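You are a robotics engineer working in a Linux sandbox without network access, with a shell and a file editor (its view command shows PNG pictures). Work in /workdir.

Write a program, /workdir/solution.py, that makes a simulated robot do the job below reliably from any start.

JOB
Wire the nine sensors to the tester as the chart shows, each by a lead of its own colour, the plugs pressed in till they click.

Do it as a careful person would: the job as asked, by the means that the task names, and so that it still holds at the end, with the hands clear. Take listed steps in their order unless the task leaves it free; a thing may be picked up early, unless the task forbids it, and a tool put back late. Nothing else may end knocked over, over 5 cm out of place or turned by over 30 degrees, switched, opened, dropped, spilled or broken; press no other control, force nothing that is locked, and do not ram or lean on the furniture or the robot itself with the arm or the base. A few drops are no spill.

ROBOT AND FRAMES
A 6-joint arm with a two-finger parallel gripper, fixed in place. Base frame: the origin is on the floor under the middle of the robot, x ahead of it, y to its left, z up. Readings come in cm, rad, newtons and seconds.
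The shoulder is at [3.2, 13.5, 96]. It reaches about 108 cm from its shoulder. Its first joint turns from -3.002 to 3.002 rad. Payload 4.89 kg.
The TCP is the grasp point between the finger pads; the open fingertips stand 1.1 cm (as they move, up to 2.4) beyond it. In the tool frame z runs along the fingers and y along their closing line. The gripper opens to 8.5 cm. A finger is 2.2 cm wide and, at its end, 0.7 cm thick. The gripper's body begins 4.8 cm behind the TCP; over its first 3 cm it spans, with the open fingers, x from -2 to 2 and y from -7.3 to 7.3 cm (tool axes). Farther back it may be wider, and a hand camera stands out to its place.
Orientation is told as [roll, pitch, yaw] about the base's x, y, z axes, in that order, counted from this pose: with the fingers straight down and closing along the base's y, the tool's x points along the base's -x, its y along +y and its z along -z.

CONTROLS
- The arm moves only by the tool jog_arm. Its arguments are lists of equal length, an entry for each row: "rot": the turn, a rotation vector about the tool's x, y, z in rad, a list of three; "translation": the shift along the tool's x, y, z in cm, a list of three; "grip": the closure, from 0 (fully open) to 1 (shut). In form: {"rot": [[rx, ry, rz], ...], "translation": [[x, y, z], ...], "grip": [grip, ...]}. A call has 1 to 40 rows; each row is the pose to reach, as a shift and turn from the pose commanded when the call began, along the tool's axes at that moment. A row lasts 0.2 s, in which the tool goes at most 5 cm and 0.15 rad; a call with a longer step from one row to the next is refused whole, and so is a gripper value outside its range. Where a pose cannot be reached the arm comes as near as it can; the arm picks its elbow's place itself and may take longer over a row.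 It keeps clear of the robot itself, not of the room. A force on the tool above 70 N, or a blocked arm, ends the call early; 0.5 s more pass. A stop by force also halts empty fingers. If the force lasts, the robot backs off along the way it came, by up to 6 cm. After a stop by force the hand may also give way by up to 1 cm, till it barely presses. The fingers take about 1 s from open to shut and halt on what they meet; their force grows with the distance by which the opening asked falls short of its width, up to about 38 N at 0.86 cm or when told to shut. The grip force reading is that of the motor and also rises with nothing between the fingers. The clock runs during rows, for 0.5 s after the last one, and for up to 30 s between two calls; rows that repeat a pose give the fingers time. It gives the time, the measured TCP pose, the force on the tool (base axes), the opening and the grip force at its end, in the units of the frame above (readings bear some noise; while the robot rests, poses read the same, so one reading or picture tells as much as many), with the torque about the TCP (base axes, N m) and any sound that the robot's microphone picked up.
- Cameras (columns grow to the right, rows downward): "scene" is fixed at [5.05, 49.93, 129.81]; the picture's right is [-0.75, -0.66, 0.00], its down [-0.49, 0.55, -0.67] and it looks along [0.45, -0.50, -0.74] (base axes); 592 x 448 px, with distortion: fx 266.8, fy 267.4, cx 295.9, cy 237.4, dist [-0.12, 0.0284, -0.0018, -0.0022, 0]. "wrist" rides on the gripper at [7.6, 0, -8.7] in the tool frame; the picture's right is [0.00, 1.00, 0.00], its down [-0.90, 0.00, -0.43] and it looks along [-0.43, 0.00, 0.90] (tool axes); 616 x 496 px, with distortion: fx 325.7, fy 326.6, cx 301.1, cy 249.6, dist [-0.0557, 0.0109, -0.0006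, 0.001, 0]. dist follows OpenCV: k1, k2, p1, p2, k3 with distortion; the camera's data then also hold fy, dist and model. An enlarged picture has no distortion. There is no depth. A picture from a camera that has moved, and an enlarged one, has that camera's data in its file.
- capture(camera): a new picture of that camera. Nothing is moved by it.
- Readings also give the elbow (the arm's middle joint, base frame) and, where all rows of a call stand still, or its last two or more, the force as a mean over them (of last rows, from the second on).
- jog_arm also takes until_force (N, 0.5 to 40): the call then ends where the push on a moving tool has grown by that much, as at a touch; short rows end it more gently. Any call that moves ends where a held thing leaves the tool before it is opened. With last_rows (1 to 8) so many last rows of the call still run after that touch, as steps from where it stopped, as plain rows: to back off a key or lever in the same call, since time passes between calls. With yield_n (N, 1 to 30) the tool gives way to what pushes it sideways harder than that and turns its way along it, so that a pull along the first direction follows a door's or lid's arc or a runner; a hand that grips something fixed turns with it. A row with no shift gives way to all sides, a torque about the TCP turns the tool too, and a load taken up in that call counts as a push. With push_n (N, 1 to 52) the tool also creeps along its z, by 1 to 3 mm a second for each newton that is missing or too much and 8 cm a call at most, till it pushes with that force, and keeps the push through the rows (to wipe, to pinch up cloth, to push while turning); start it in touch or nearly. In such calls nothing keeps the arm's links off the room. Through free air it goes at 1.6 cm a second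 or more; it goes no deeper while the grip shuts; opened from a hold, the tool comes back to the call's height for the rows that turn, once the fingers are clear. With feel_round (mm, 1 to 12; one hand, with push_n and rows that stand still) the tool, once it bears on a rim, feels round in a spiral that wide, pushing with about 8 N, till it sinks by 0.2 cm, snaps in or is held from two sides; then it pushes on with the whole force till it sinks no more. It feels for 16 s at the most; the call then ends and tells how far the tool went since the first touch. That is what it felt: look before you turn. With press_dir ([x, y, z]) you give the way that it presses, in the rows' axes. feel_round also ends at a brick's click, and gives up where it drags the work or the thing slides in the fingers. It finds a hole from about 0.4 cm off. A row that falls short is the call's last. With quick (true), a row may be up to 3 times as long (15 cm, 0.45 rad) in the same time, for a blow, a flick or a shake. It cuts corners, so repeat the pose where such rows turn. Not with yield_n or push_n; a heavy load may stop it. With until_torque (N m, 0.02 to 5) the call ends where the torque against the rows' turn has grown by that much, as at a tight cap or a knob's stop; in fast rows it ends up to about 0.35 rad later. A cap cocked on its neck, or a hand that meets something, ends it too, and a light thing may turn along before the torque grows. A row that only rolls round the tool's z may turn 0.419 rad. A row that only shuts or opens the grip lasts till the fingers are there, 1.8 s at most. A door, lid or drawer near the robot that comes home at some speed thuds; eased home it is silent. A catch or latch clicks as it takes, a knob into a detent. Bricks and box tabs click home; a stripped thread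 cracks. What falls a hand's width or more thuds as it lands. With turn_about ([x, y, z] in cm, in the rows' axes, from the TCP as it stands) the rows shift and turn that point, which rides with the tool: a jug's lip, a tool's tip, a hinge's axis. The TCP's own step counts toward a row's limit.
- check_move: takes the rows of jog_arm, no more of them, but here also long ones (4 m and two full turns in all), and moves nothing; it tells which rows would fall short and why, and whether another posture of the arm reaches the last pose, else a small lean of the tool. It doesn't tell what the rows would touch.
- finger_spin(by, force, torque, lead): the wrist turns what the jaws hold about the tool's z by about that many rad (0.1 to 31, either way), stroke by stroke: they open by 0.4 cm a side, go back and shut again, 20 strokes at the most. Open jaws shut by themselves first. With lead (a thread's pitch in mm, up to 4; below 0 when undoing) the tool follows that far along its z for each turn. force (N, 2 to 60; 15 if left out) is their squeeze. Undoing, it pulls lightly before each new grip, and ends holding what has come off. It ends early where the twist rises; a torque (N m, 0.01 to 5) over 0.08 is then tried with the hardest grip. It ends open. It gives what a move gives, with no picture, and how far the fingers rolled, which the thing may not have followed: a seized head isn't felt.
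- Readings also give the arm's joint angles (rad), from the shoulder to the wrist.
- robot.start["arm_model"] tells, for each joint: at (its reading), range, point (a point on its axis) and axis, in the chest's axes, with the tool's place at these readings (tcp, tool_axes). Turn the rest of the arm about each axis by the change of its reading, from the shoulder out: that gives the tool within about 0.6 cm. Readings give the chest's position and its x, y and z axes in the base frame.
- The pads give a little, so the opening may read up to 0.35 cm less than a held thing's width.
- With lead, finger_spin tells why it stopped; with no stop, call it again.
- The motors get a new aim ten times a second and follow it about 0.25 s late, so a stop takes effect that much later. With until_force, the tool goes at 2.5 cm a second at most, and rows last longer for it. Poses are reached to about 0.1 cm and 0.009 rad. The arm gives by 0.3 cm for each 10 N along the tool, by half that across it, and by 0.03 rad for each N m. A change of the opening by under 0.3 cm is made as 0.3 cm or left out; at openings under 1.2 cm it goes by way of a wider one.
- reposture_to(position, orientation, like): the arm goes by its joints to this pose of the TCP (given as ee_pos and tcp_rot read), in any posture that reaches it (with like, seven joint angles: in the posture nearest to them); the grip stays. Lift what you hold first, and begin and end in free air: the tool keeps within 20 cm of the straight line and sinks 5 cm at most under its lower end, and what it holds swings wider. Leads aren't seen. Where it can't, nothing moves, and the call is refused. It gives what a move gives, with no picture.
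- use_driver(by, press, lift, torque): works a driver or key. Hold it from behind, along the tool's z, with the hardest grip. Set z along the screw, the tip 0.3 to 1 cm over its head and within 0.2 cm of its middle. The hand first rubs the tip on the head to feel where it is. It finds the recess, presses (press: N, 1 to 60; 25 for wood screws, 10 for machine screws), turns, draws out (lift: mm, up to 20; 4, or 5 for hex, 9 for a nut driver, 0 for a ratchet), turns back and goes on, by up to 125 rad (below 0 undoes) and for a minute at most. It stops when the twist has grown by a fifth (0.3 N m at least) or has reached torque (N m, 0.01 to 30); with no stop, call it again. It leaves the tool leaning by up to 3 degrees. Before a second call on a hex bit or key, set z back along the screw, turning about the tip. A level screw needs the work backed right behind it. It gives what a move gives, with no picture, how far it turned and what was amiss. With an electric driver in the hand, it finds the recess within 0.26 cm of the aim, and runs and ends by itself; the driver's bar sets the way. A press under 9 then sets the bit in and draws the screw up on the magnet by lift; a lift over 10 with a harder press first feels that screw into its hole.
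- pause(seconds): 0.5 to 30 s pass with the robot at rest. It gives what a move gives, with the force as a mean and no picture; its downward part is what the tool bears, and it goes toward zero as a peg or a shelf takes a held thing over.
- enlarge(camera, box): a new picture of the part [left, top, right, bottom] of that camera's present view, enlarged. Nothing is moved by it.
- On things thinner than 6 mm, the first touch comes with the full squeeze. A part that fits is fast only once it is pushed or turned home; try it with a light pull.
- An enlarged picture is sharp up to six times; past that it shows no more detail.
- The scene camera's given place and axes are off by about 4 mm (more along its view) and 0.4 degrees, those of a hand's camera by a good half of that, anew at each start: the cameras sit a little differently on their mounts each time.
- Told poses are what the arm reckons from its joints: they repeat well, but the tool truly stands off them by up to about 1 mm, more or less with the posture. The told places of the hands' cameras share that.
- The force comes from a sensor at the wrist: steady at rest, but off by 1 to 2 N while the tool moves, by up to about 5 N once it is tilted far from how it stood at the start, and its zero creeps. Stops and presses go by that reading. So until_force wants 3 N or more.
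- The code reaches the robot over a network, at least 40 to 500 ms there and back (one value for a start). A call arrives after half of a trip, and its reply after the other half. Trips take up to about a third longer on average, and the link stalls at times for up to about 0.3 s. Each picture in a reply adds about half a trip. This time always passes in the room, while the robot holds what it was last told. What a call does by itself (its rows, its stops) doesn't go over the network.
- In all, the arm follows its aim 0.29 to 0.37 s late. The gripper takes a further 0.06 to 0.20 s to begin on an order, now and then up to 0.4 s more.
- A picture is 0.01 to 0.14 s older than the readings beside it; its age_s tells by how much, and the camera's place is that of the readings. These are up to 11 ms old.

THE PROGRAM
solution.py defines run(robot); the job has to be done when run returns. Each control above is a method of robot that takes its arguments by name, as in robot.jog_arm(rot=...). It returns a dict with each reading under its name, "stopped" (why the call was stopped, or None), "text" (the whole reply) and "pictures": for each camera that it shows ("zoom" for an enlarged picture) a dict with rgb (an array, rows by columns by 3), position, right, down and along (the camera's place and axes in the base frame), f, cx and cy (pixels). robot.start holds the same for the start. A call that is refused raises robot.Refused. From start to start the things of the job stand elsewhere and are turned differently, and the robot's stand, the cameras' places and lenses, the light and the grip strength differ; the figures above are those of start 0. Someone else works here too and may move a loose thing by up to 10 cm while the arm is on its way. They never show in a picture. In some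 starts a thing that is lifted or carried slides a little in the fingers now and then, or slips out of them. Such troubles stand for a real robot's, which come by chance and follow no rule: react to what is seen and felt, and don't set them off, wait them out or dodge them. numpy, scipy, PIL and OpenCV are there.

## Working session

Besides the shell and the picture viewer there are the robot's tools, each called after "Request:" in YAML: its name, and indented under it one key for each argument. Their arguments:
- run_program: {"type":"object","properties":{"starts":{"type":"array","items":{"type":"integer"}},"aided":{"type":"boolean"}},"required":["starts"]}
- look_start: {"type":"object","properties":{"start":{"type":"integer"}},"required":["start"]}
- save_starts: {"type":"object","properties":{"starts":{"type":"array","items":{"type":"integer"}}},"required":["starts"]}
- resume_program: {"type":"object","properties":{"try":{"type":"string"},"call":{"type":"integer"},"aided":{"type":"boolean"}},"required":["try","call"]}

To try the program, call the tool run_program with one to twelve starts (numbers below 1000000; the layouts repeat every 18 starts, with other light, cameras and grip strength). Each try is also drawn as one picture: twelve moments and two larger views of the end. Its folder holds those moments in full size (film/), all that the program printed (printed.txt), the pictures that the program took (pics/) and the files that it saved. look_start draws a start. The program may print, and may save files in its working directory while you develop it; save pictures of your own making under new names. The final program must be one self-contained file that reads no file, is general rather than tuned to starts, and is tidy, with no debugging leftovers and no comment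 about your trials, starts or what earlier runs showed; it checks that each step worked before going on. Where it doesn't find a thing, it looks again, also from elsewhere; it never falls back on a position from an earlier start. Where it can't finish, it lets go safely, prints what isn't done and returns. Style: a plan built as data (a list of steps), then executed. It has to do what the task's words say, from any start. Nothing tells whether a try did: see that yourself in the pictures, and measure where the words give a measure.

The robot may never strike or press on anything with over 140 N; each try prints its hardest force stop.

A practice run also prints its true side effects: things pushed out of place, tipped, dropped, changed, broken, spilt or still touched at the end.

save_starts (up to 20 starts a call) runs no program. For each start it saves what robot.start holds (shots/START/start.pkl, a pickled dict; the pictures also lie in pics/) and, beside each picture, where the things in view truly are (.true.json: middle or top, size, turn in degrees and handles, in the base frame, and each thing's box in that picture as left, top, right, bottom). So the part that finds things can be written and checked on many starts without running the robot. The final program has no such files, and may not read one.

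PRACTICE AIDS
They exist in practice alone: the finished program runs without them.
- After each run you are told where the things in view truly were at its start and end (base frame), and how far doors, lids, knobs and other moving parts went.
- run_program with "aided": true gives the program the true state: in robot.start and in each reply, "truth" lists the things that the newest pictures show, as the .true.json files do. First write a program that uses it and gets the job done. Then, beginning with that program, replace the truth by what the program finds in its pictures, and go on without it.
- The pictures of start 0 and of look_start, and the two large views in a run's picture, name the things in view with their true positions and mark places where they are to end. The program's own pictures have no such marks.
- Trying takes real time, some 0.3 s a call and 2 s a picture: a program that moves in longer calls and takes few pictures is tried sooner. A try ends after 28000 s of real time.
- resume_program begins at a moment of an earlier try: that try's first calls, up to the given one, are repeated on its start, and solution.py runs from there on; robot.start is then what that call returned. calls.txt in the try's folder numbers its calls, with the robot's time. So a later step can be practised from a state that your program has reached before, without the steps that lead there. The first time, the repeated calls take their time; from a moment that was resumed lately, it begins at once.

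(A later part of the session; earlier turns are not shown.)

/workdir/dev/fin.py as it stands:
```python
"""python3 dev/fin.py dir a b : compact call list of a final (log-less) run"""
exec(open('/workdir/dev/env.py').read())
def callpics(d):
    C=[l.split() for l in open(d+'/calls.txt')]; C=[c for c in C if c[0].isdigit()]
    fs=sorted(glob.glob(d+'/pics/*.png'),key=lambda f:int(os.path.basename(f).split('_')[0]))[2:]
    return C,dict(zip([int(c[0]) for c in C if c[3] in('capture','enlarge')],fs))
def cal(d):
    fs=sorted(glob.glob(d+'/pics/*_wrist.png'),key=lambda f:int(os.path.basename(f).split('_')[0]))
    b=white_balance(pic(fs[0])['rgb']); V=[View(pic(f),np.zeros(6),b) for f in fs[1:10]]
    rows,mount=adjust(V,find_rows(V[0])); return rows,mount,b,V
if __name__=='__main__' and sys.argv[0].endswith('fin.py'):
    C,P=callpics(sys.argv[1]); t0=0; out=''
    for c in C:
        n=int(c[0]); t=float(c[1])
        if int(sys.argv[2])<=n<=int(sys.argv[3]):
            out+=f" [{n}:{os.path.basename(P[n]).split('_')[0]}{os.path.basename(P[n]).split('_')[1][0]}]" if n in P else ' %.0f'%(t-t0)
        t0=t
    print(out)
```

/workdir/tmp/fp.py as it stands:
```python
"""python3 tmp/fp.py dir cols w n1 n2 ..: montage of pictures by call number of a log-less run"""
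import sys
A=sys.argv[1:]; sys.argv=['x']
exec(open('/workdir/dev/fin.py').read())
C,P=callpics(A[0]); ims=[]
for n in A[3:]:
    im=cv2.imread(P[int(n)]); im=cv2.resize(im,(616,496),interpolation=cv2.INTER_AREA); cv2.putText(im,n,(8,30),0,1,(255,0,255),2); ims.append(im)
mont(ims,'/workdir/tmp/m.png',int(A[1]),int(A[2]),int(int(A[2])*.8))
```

View /workdir/tmp/m.png

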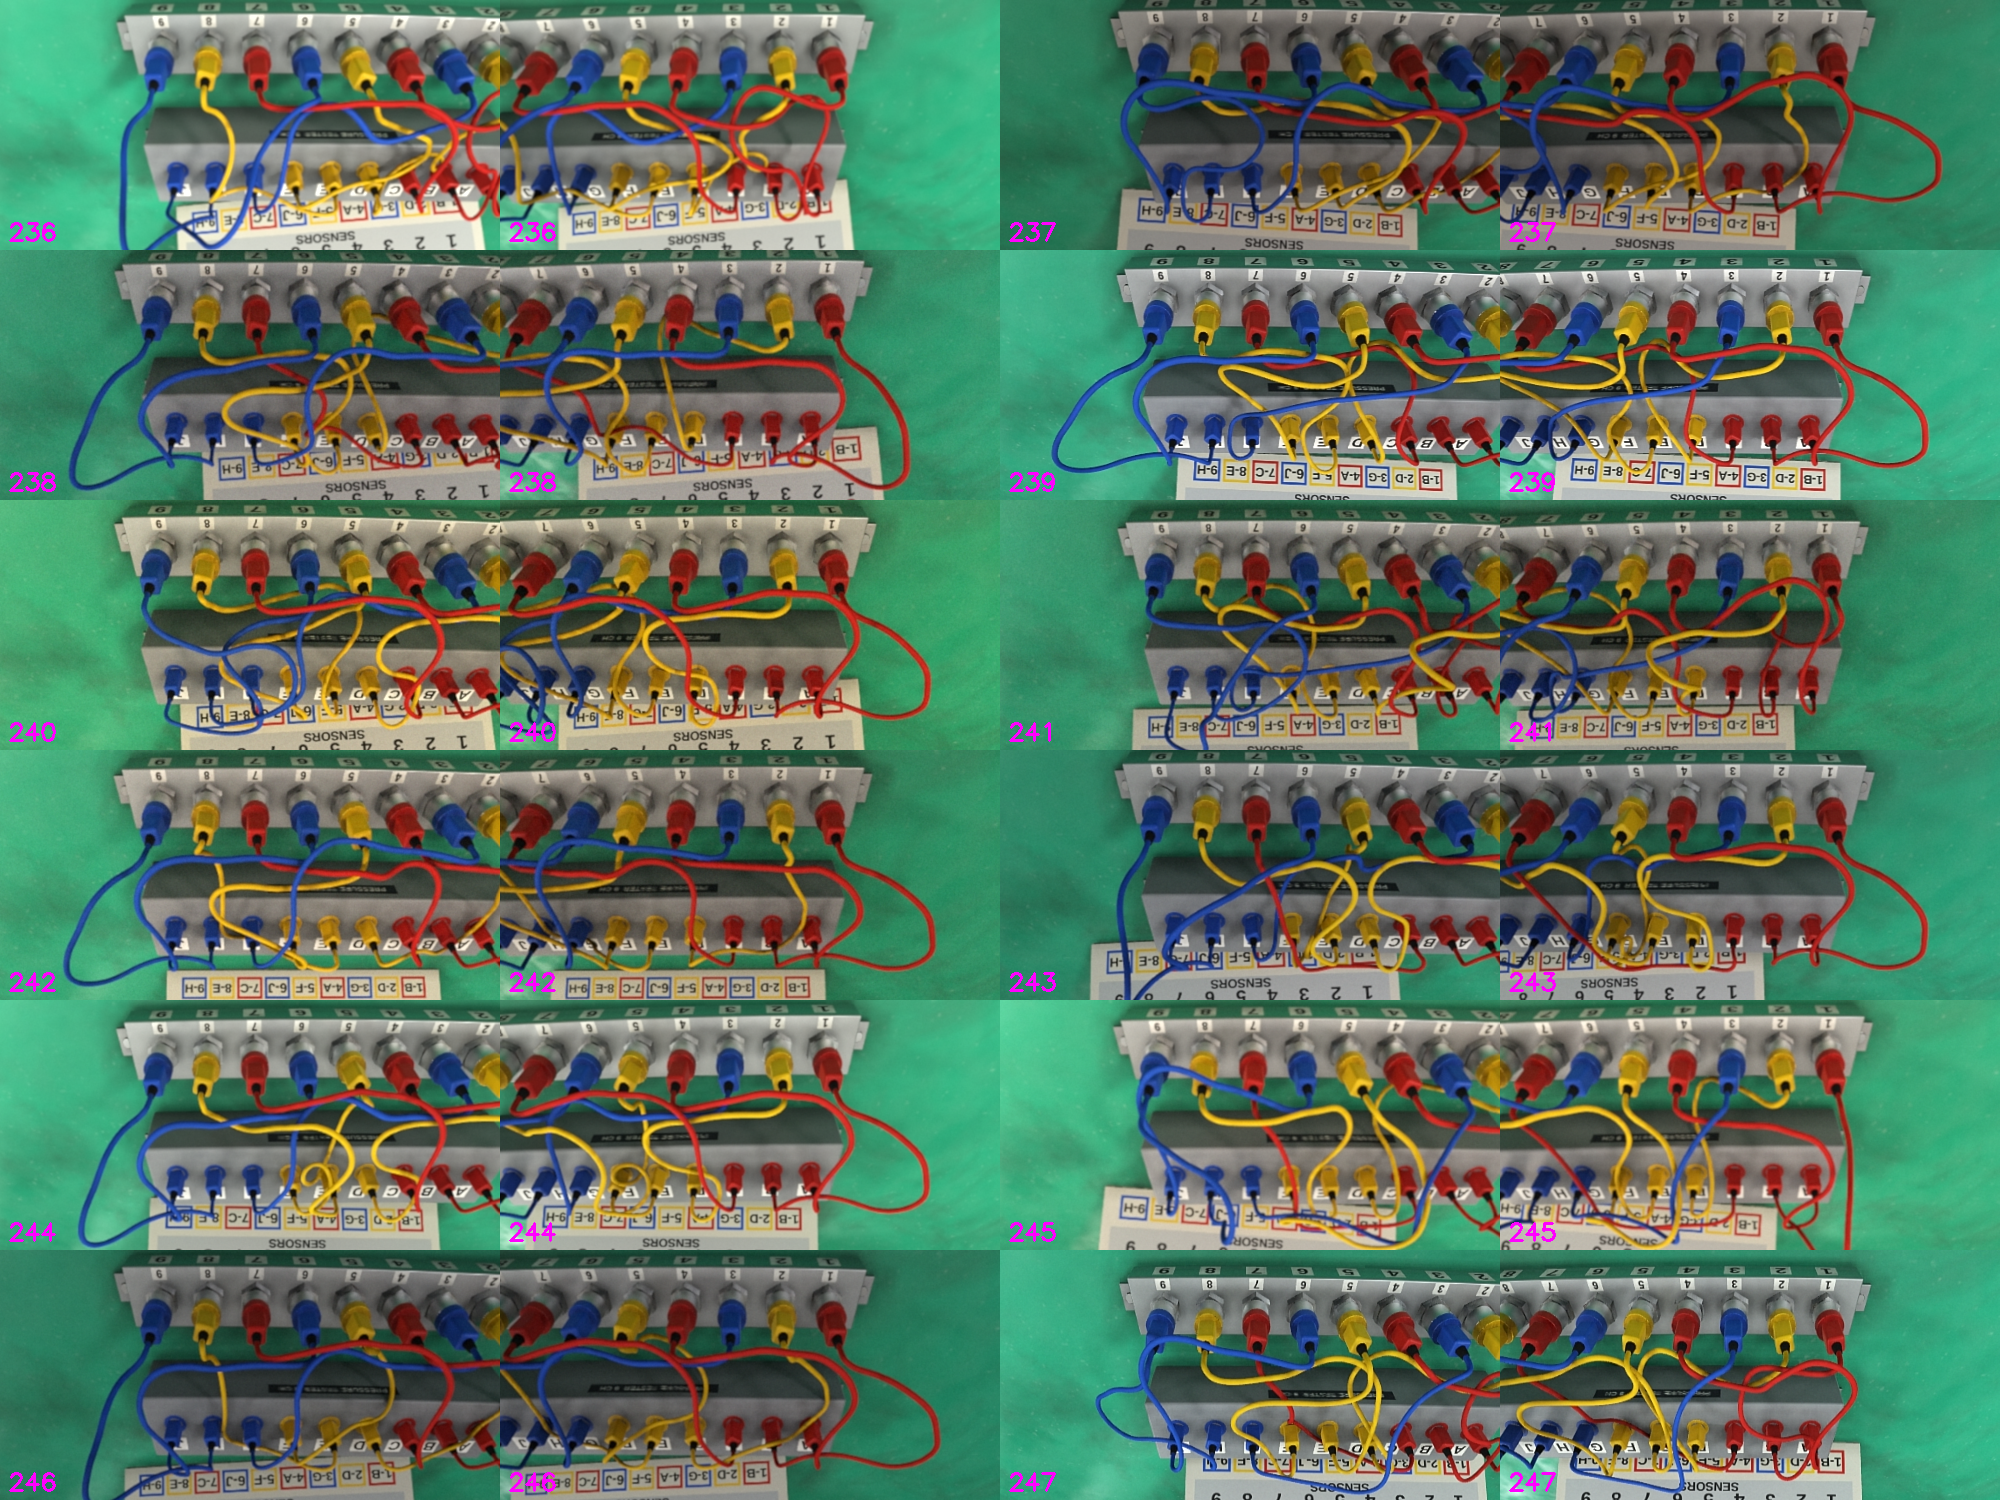

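View /workdir/runs/074_start241/film.png

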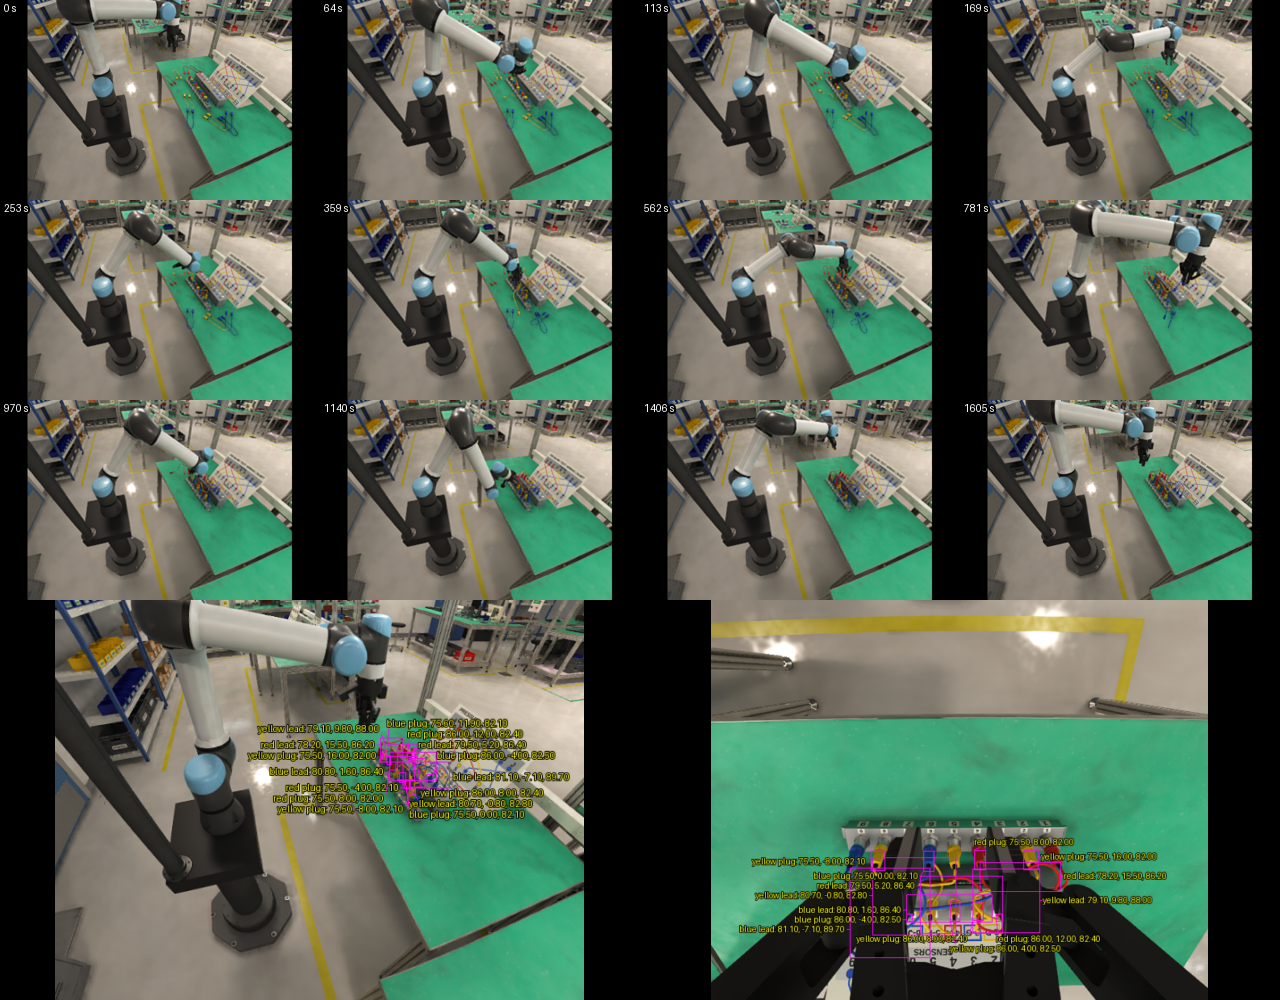

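```bash
cd /workdir && python3 dev/fin.py runs/074_start241 280 345; python3 dev/fin.py runs/074_start241 346 508;  python3 dev/fin.py runs/074_start241 530 640
```

```text
 6 2 [282:326w] 4 [284:328w] 8 3 [287:331z] 1 2 6 6 [292:337w] 9 3 [295:340z] 2 1 2 9 10 5 2 4 2 3 4 [307:353z] 9 4 5 [311:357z] 6 [313:360z] 3 2 2 1 1 1 2 6 7 [323:370w] 3 [325:372w] 3 [327:374w] 3 3 [330:377z] 2 2 2 [334:381z] 5 4 11 [338:386z] 8 [340:388z] 3 2 3 1 1
 1 2 6 4 [350:398w] 2 [352:401w] 2 [354:403w] 7 3 [357:406z] 2 2 2 [361:410z] 9 11 3 5 [366:415z] 6 [368:418z] 3 2 2 1 1 1 2 6 5 [378:428w] 2 [380:430w] 4 [382:432w] 2 3 [385:435z] 1 2 6 2 [390:440w] 2 [392:442w] 4 [394:445w] 4 3 [397:448z] 2 [399:450z] 2 [401:452z] 2 2 2 [405:456z] 4 4 10 [409:460z] 6 [411:462z] 1 2 3 1 1 1 2 6 4 [421:473w] 2 [423:475w] 6 3 [426:478z] 2 2 2 [430:482z] 10 9 3 5 [435:487z] 3 4 [438:490z] 1 2 2 1 1 1 2 6 2 [448:501w] 3 [450:503w] 4 [452:505w] 5 3 [455:508z] 2 2 2 [459:512z] 5 4 7 [463:516z] 6 [465:518z] 1 2 2 1 1 1 2 6 4 [475:529w] 3 [477:531w] 2 [479:533w] 3 [481:535w] 4 [483:537w] 3 [485:539w] 3 [487:541w] 5 [489:543w] 3 [491:545w] 3 [493:547w] 2 [495:549w] 3 [497:551w] 2 [499:553w] 4 [501:555w] 3 [503:557w] 3 [505:559w] 2 [507:562w] 4
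 2 [531:586w] 2 [533:588w] 2 [535:590w] 2 [537:592w] 2 [539:594w] 15 [541:596w] 2 [543:598w] 4 [545:600w] 3 [547:602w] 2 [549:605w] 5 [551:607w] 3 [553:609w] 3 [555:611w] 2 [557:613w] 3 [559:615w] 2 [561:617w] 8 3 [564:620z] 1 2 6 5 [569:625w] 4 [571:627w] 3 [573:629w] 4 [575:631w] 3 [577:633w] 4 [579:635w] 4 [581:637w] 2 [583:640w] 3 [585:642w] 2 [587:644w] 4 [589:646w] 2 [591:648w] 4 3 [594:651z] 2 1 2 [598:655z] 24 6 5 [602:659z] 6 [604:661z] 2 2 2 1 1 1 2 2 1 6 6 [616:674w] 3 [618:676w] 2 [620:678w] 5 3 [623:681z] 2 2 2 [627:685z] 5 4 10 [631:689z] 6 [633:691z] 1 2 2 1 1 2 2
```

```bash
cd /workdir && python3 tmp/fp.py runs/074_start241 4 480 282 284 287 292 295 307 311 323 327 350 352 354 378 421 448 475
```

```text
(no output)
```

View /workdir/tmp/m.png

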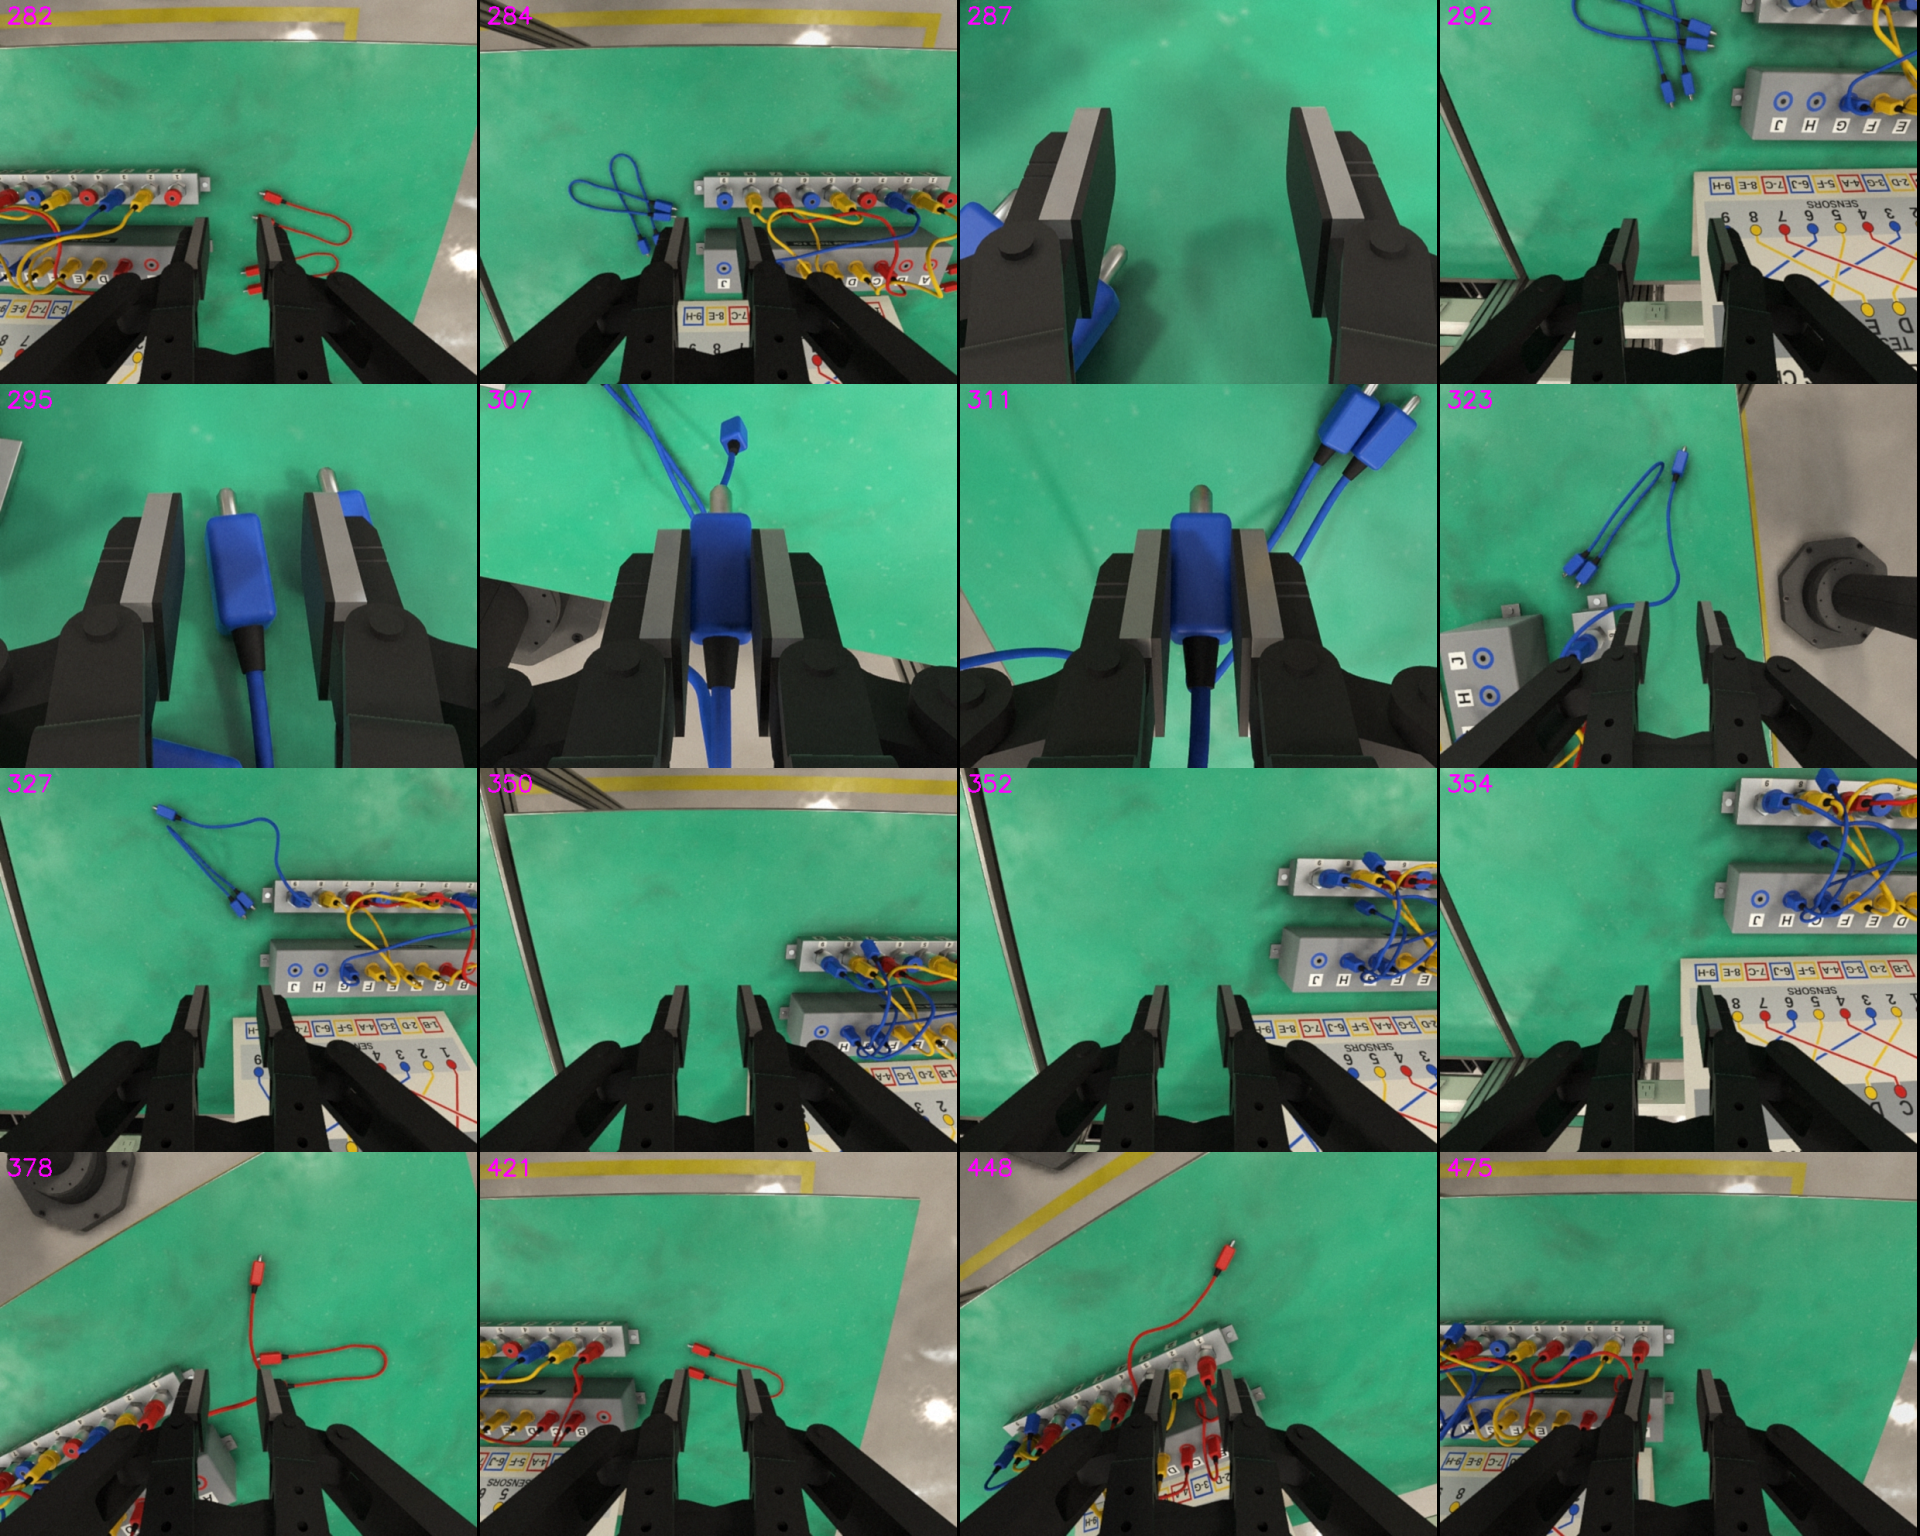

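```bash
cd /workdir && cmp solution.py runs/074_start247/solution.py && cmp solution.py runs/073_start224/solution.py && echo "identical to the tried file"; grep -niE "\b(trial|tries|layout|debug|todo|earlier run|start [0-9]+|truth|aided)\b|imwrite|imread|open\(|pickle|np\.(save|load)" solution.py; echo ---; grep -n "print(" solution.py; echo ---; grep -nE "#" solution.py | sed -E 's/^([0-9]+):.*# ?/\1 /' | cut -c1-130
```

```text
identical to the tried file
267:    tries = place + np.array([[x, y, 0] for x in steps for y in steps])
268:    ring = view.sample(image, tries[:, None] + (radius + 0.22) * spokes[::2])
269:    inside = view.sample(image, tries[:, None] + (radius - 0.22) * spokes[::2])
270:    place = tries[np.argmax(np.quantile(ring, 0.15, axis=1) - inside.mean(1))]
---
1489:                print(f"Looking again: {trouble}.")
1980:                print(f"Another attempt at {wire}: {trouble}.")
2009:            print("A plug was heard to come out, but was not found.")
2022:        print(f"Nothing is wired: {trouble}.")
2033:            print(f"{name}: {trouble}.")
2036:    print(f"Not wired or not fully home: {', '.join(undone)}." if undone else "All nine sensors are wired.")
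---
22 The things of the job.
26 socket mouths above the bench
27 uncoloured middle of a socket's coloured ring
30 a plug's body; its z points to the pin
36 The hand.
37 a fingertip's corner on the camera's side
38 where a held plug's centre usually is
39 a fingertip's thickness
81 ---------------------------------------------------------------- pictures
193 ---------------------------------------------------------------- sockets
250 The chart shows the same patterns, but farther from the robot.
315 ---------------------------------------------------------------- the chart
318 the rows of dots, up the sheet
319 a line runs this far straight out of its dot
320 the sheet and its stand
321 a thin line blurs into the paper
380 ---------------------------------------------------------------- plugs
382 a thin cable blurs into the green
383 the fingers hide the wrist picture below this slope from its axis
392 whether it was seen clearly between the fingers
701 ---------------------------------------------------------------- the arm
741 the hand folds against the forearm
762 yaw and roll may add up
780 plugs that were heard to click in, less those heard to pop out
820 Tilting shifts the force reading, so a call that stops on force may not tilt far.
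847 ---------------------------------------------------------------- what is where
849 the bench map's grain
853 where the cables of wired leads may stand
905 for each socket with a plug, the yaw of the hand that pressed it in
907 (place, cost): where something did not work, or a plug was laid ready
936 the seated plugs' bodies and boots
973 A thin red cable blurs into the green and then looks brownish.
1057 ---------------------------------------------------------------- choices
1060 the middle of the wrist picture's part that the fingers leave free
1063 fingers that stay wider open hold a plug by its edges, or a cable with it
1064 lets a finger pass between the pins of two plugs that touch
1065 from a held plug's centre down to the tip of the hanging one
1066 and how far behind the upright hand it hangs
1067 the hand's yaw to the rack at a sensor: it keeps the camera out of the cables
1068 and with a coiled lead, whose free plug stays near the held one
1069 of having to set a plug down and grasp it anew
1085 The pads end short of the plug's shoulder, or they would land on the socket before it does.
1134 on the bench, backing off would drag a lead along
1160 Square to the plug's faces, from above, and beside the loop that it dangles from.
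1241 the wrist would have to turn the other way
1286 the wrist gets there the other way round
1299 Another lead that lies across this one is lifted with it, and stays on if it is near the hand.
1342 ---------------------------------------------------------------- the job
1344 parts of the bench, behind and left of the sensors
1347 a pin that is this deep has found the hole
1348 a plug that stands this far above its seat is not home
1349 for a hole
1350 the ways to sweep a socket, counted from the way to the other row
1359 the ways from the sensor to where the free plug has been laid
1360 the other leads' plugs that lay on the bench the last time
1361 how far from the sensor the free plug came to lie
1362 attempts at it since then
1384 the plug between the fingers, in the tool's frame
1385 where leads were taken up or laid down since the map was last brought up to date
1386 where the camera saw sockets, from where they were expected
1387 for the sockets whose plugs were seen not to be home, by how much
1388 those of them whose plugs were only pushed on the last time
1389 the sockets whose tops were swept, once for each time
1390 whether nothing was touched since the plugs were last looked at
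1392 Moving
1442 Looking
1540 Other cables may hide this one; a single new plug on the lane or by the sensor is the lead's own.
1561 Handling
1645 A lead that lies among the sockets has to come straight up, or its plug wedges between them.
1703 the cable bends at the held end, which then no longer lies well
1755 The first push only feels for the hole.
1760 the click comes a little short of the seat
1773 the jerk of coming free may end the call
1807 Coming to a sensor low and from the front, the hand pushes other cables aside instead of down on the socket.
1875 Steps
1915 Two corrections of a lane are tried, and then another lane.
1998 the error that all of them share
2027 The later rounds only make good what failed or what the check found loose.
```

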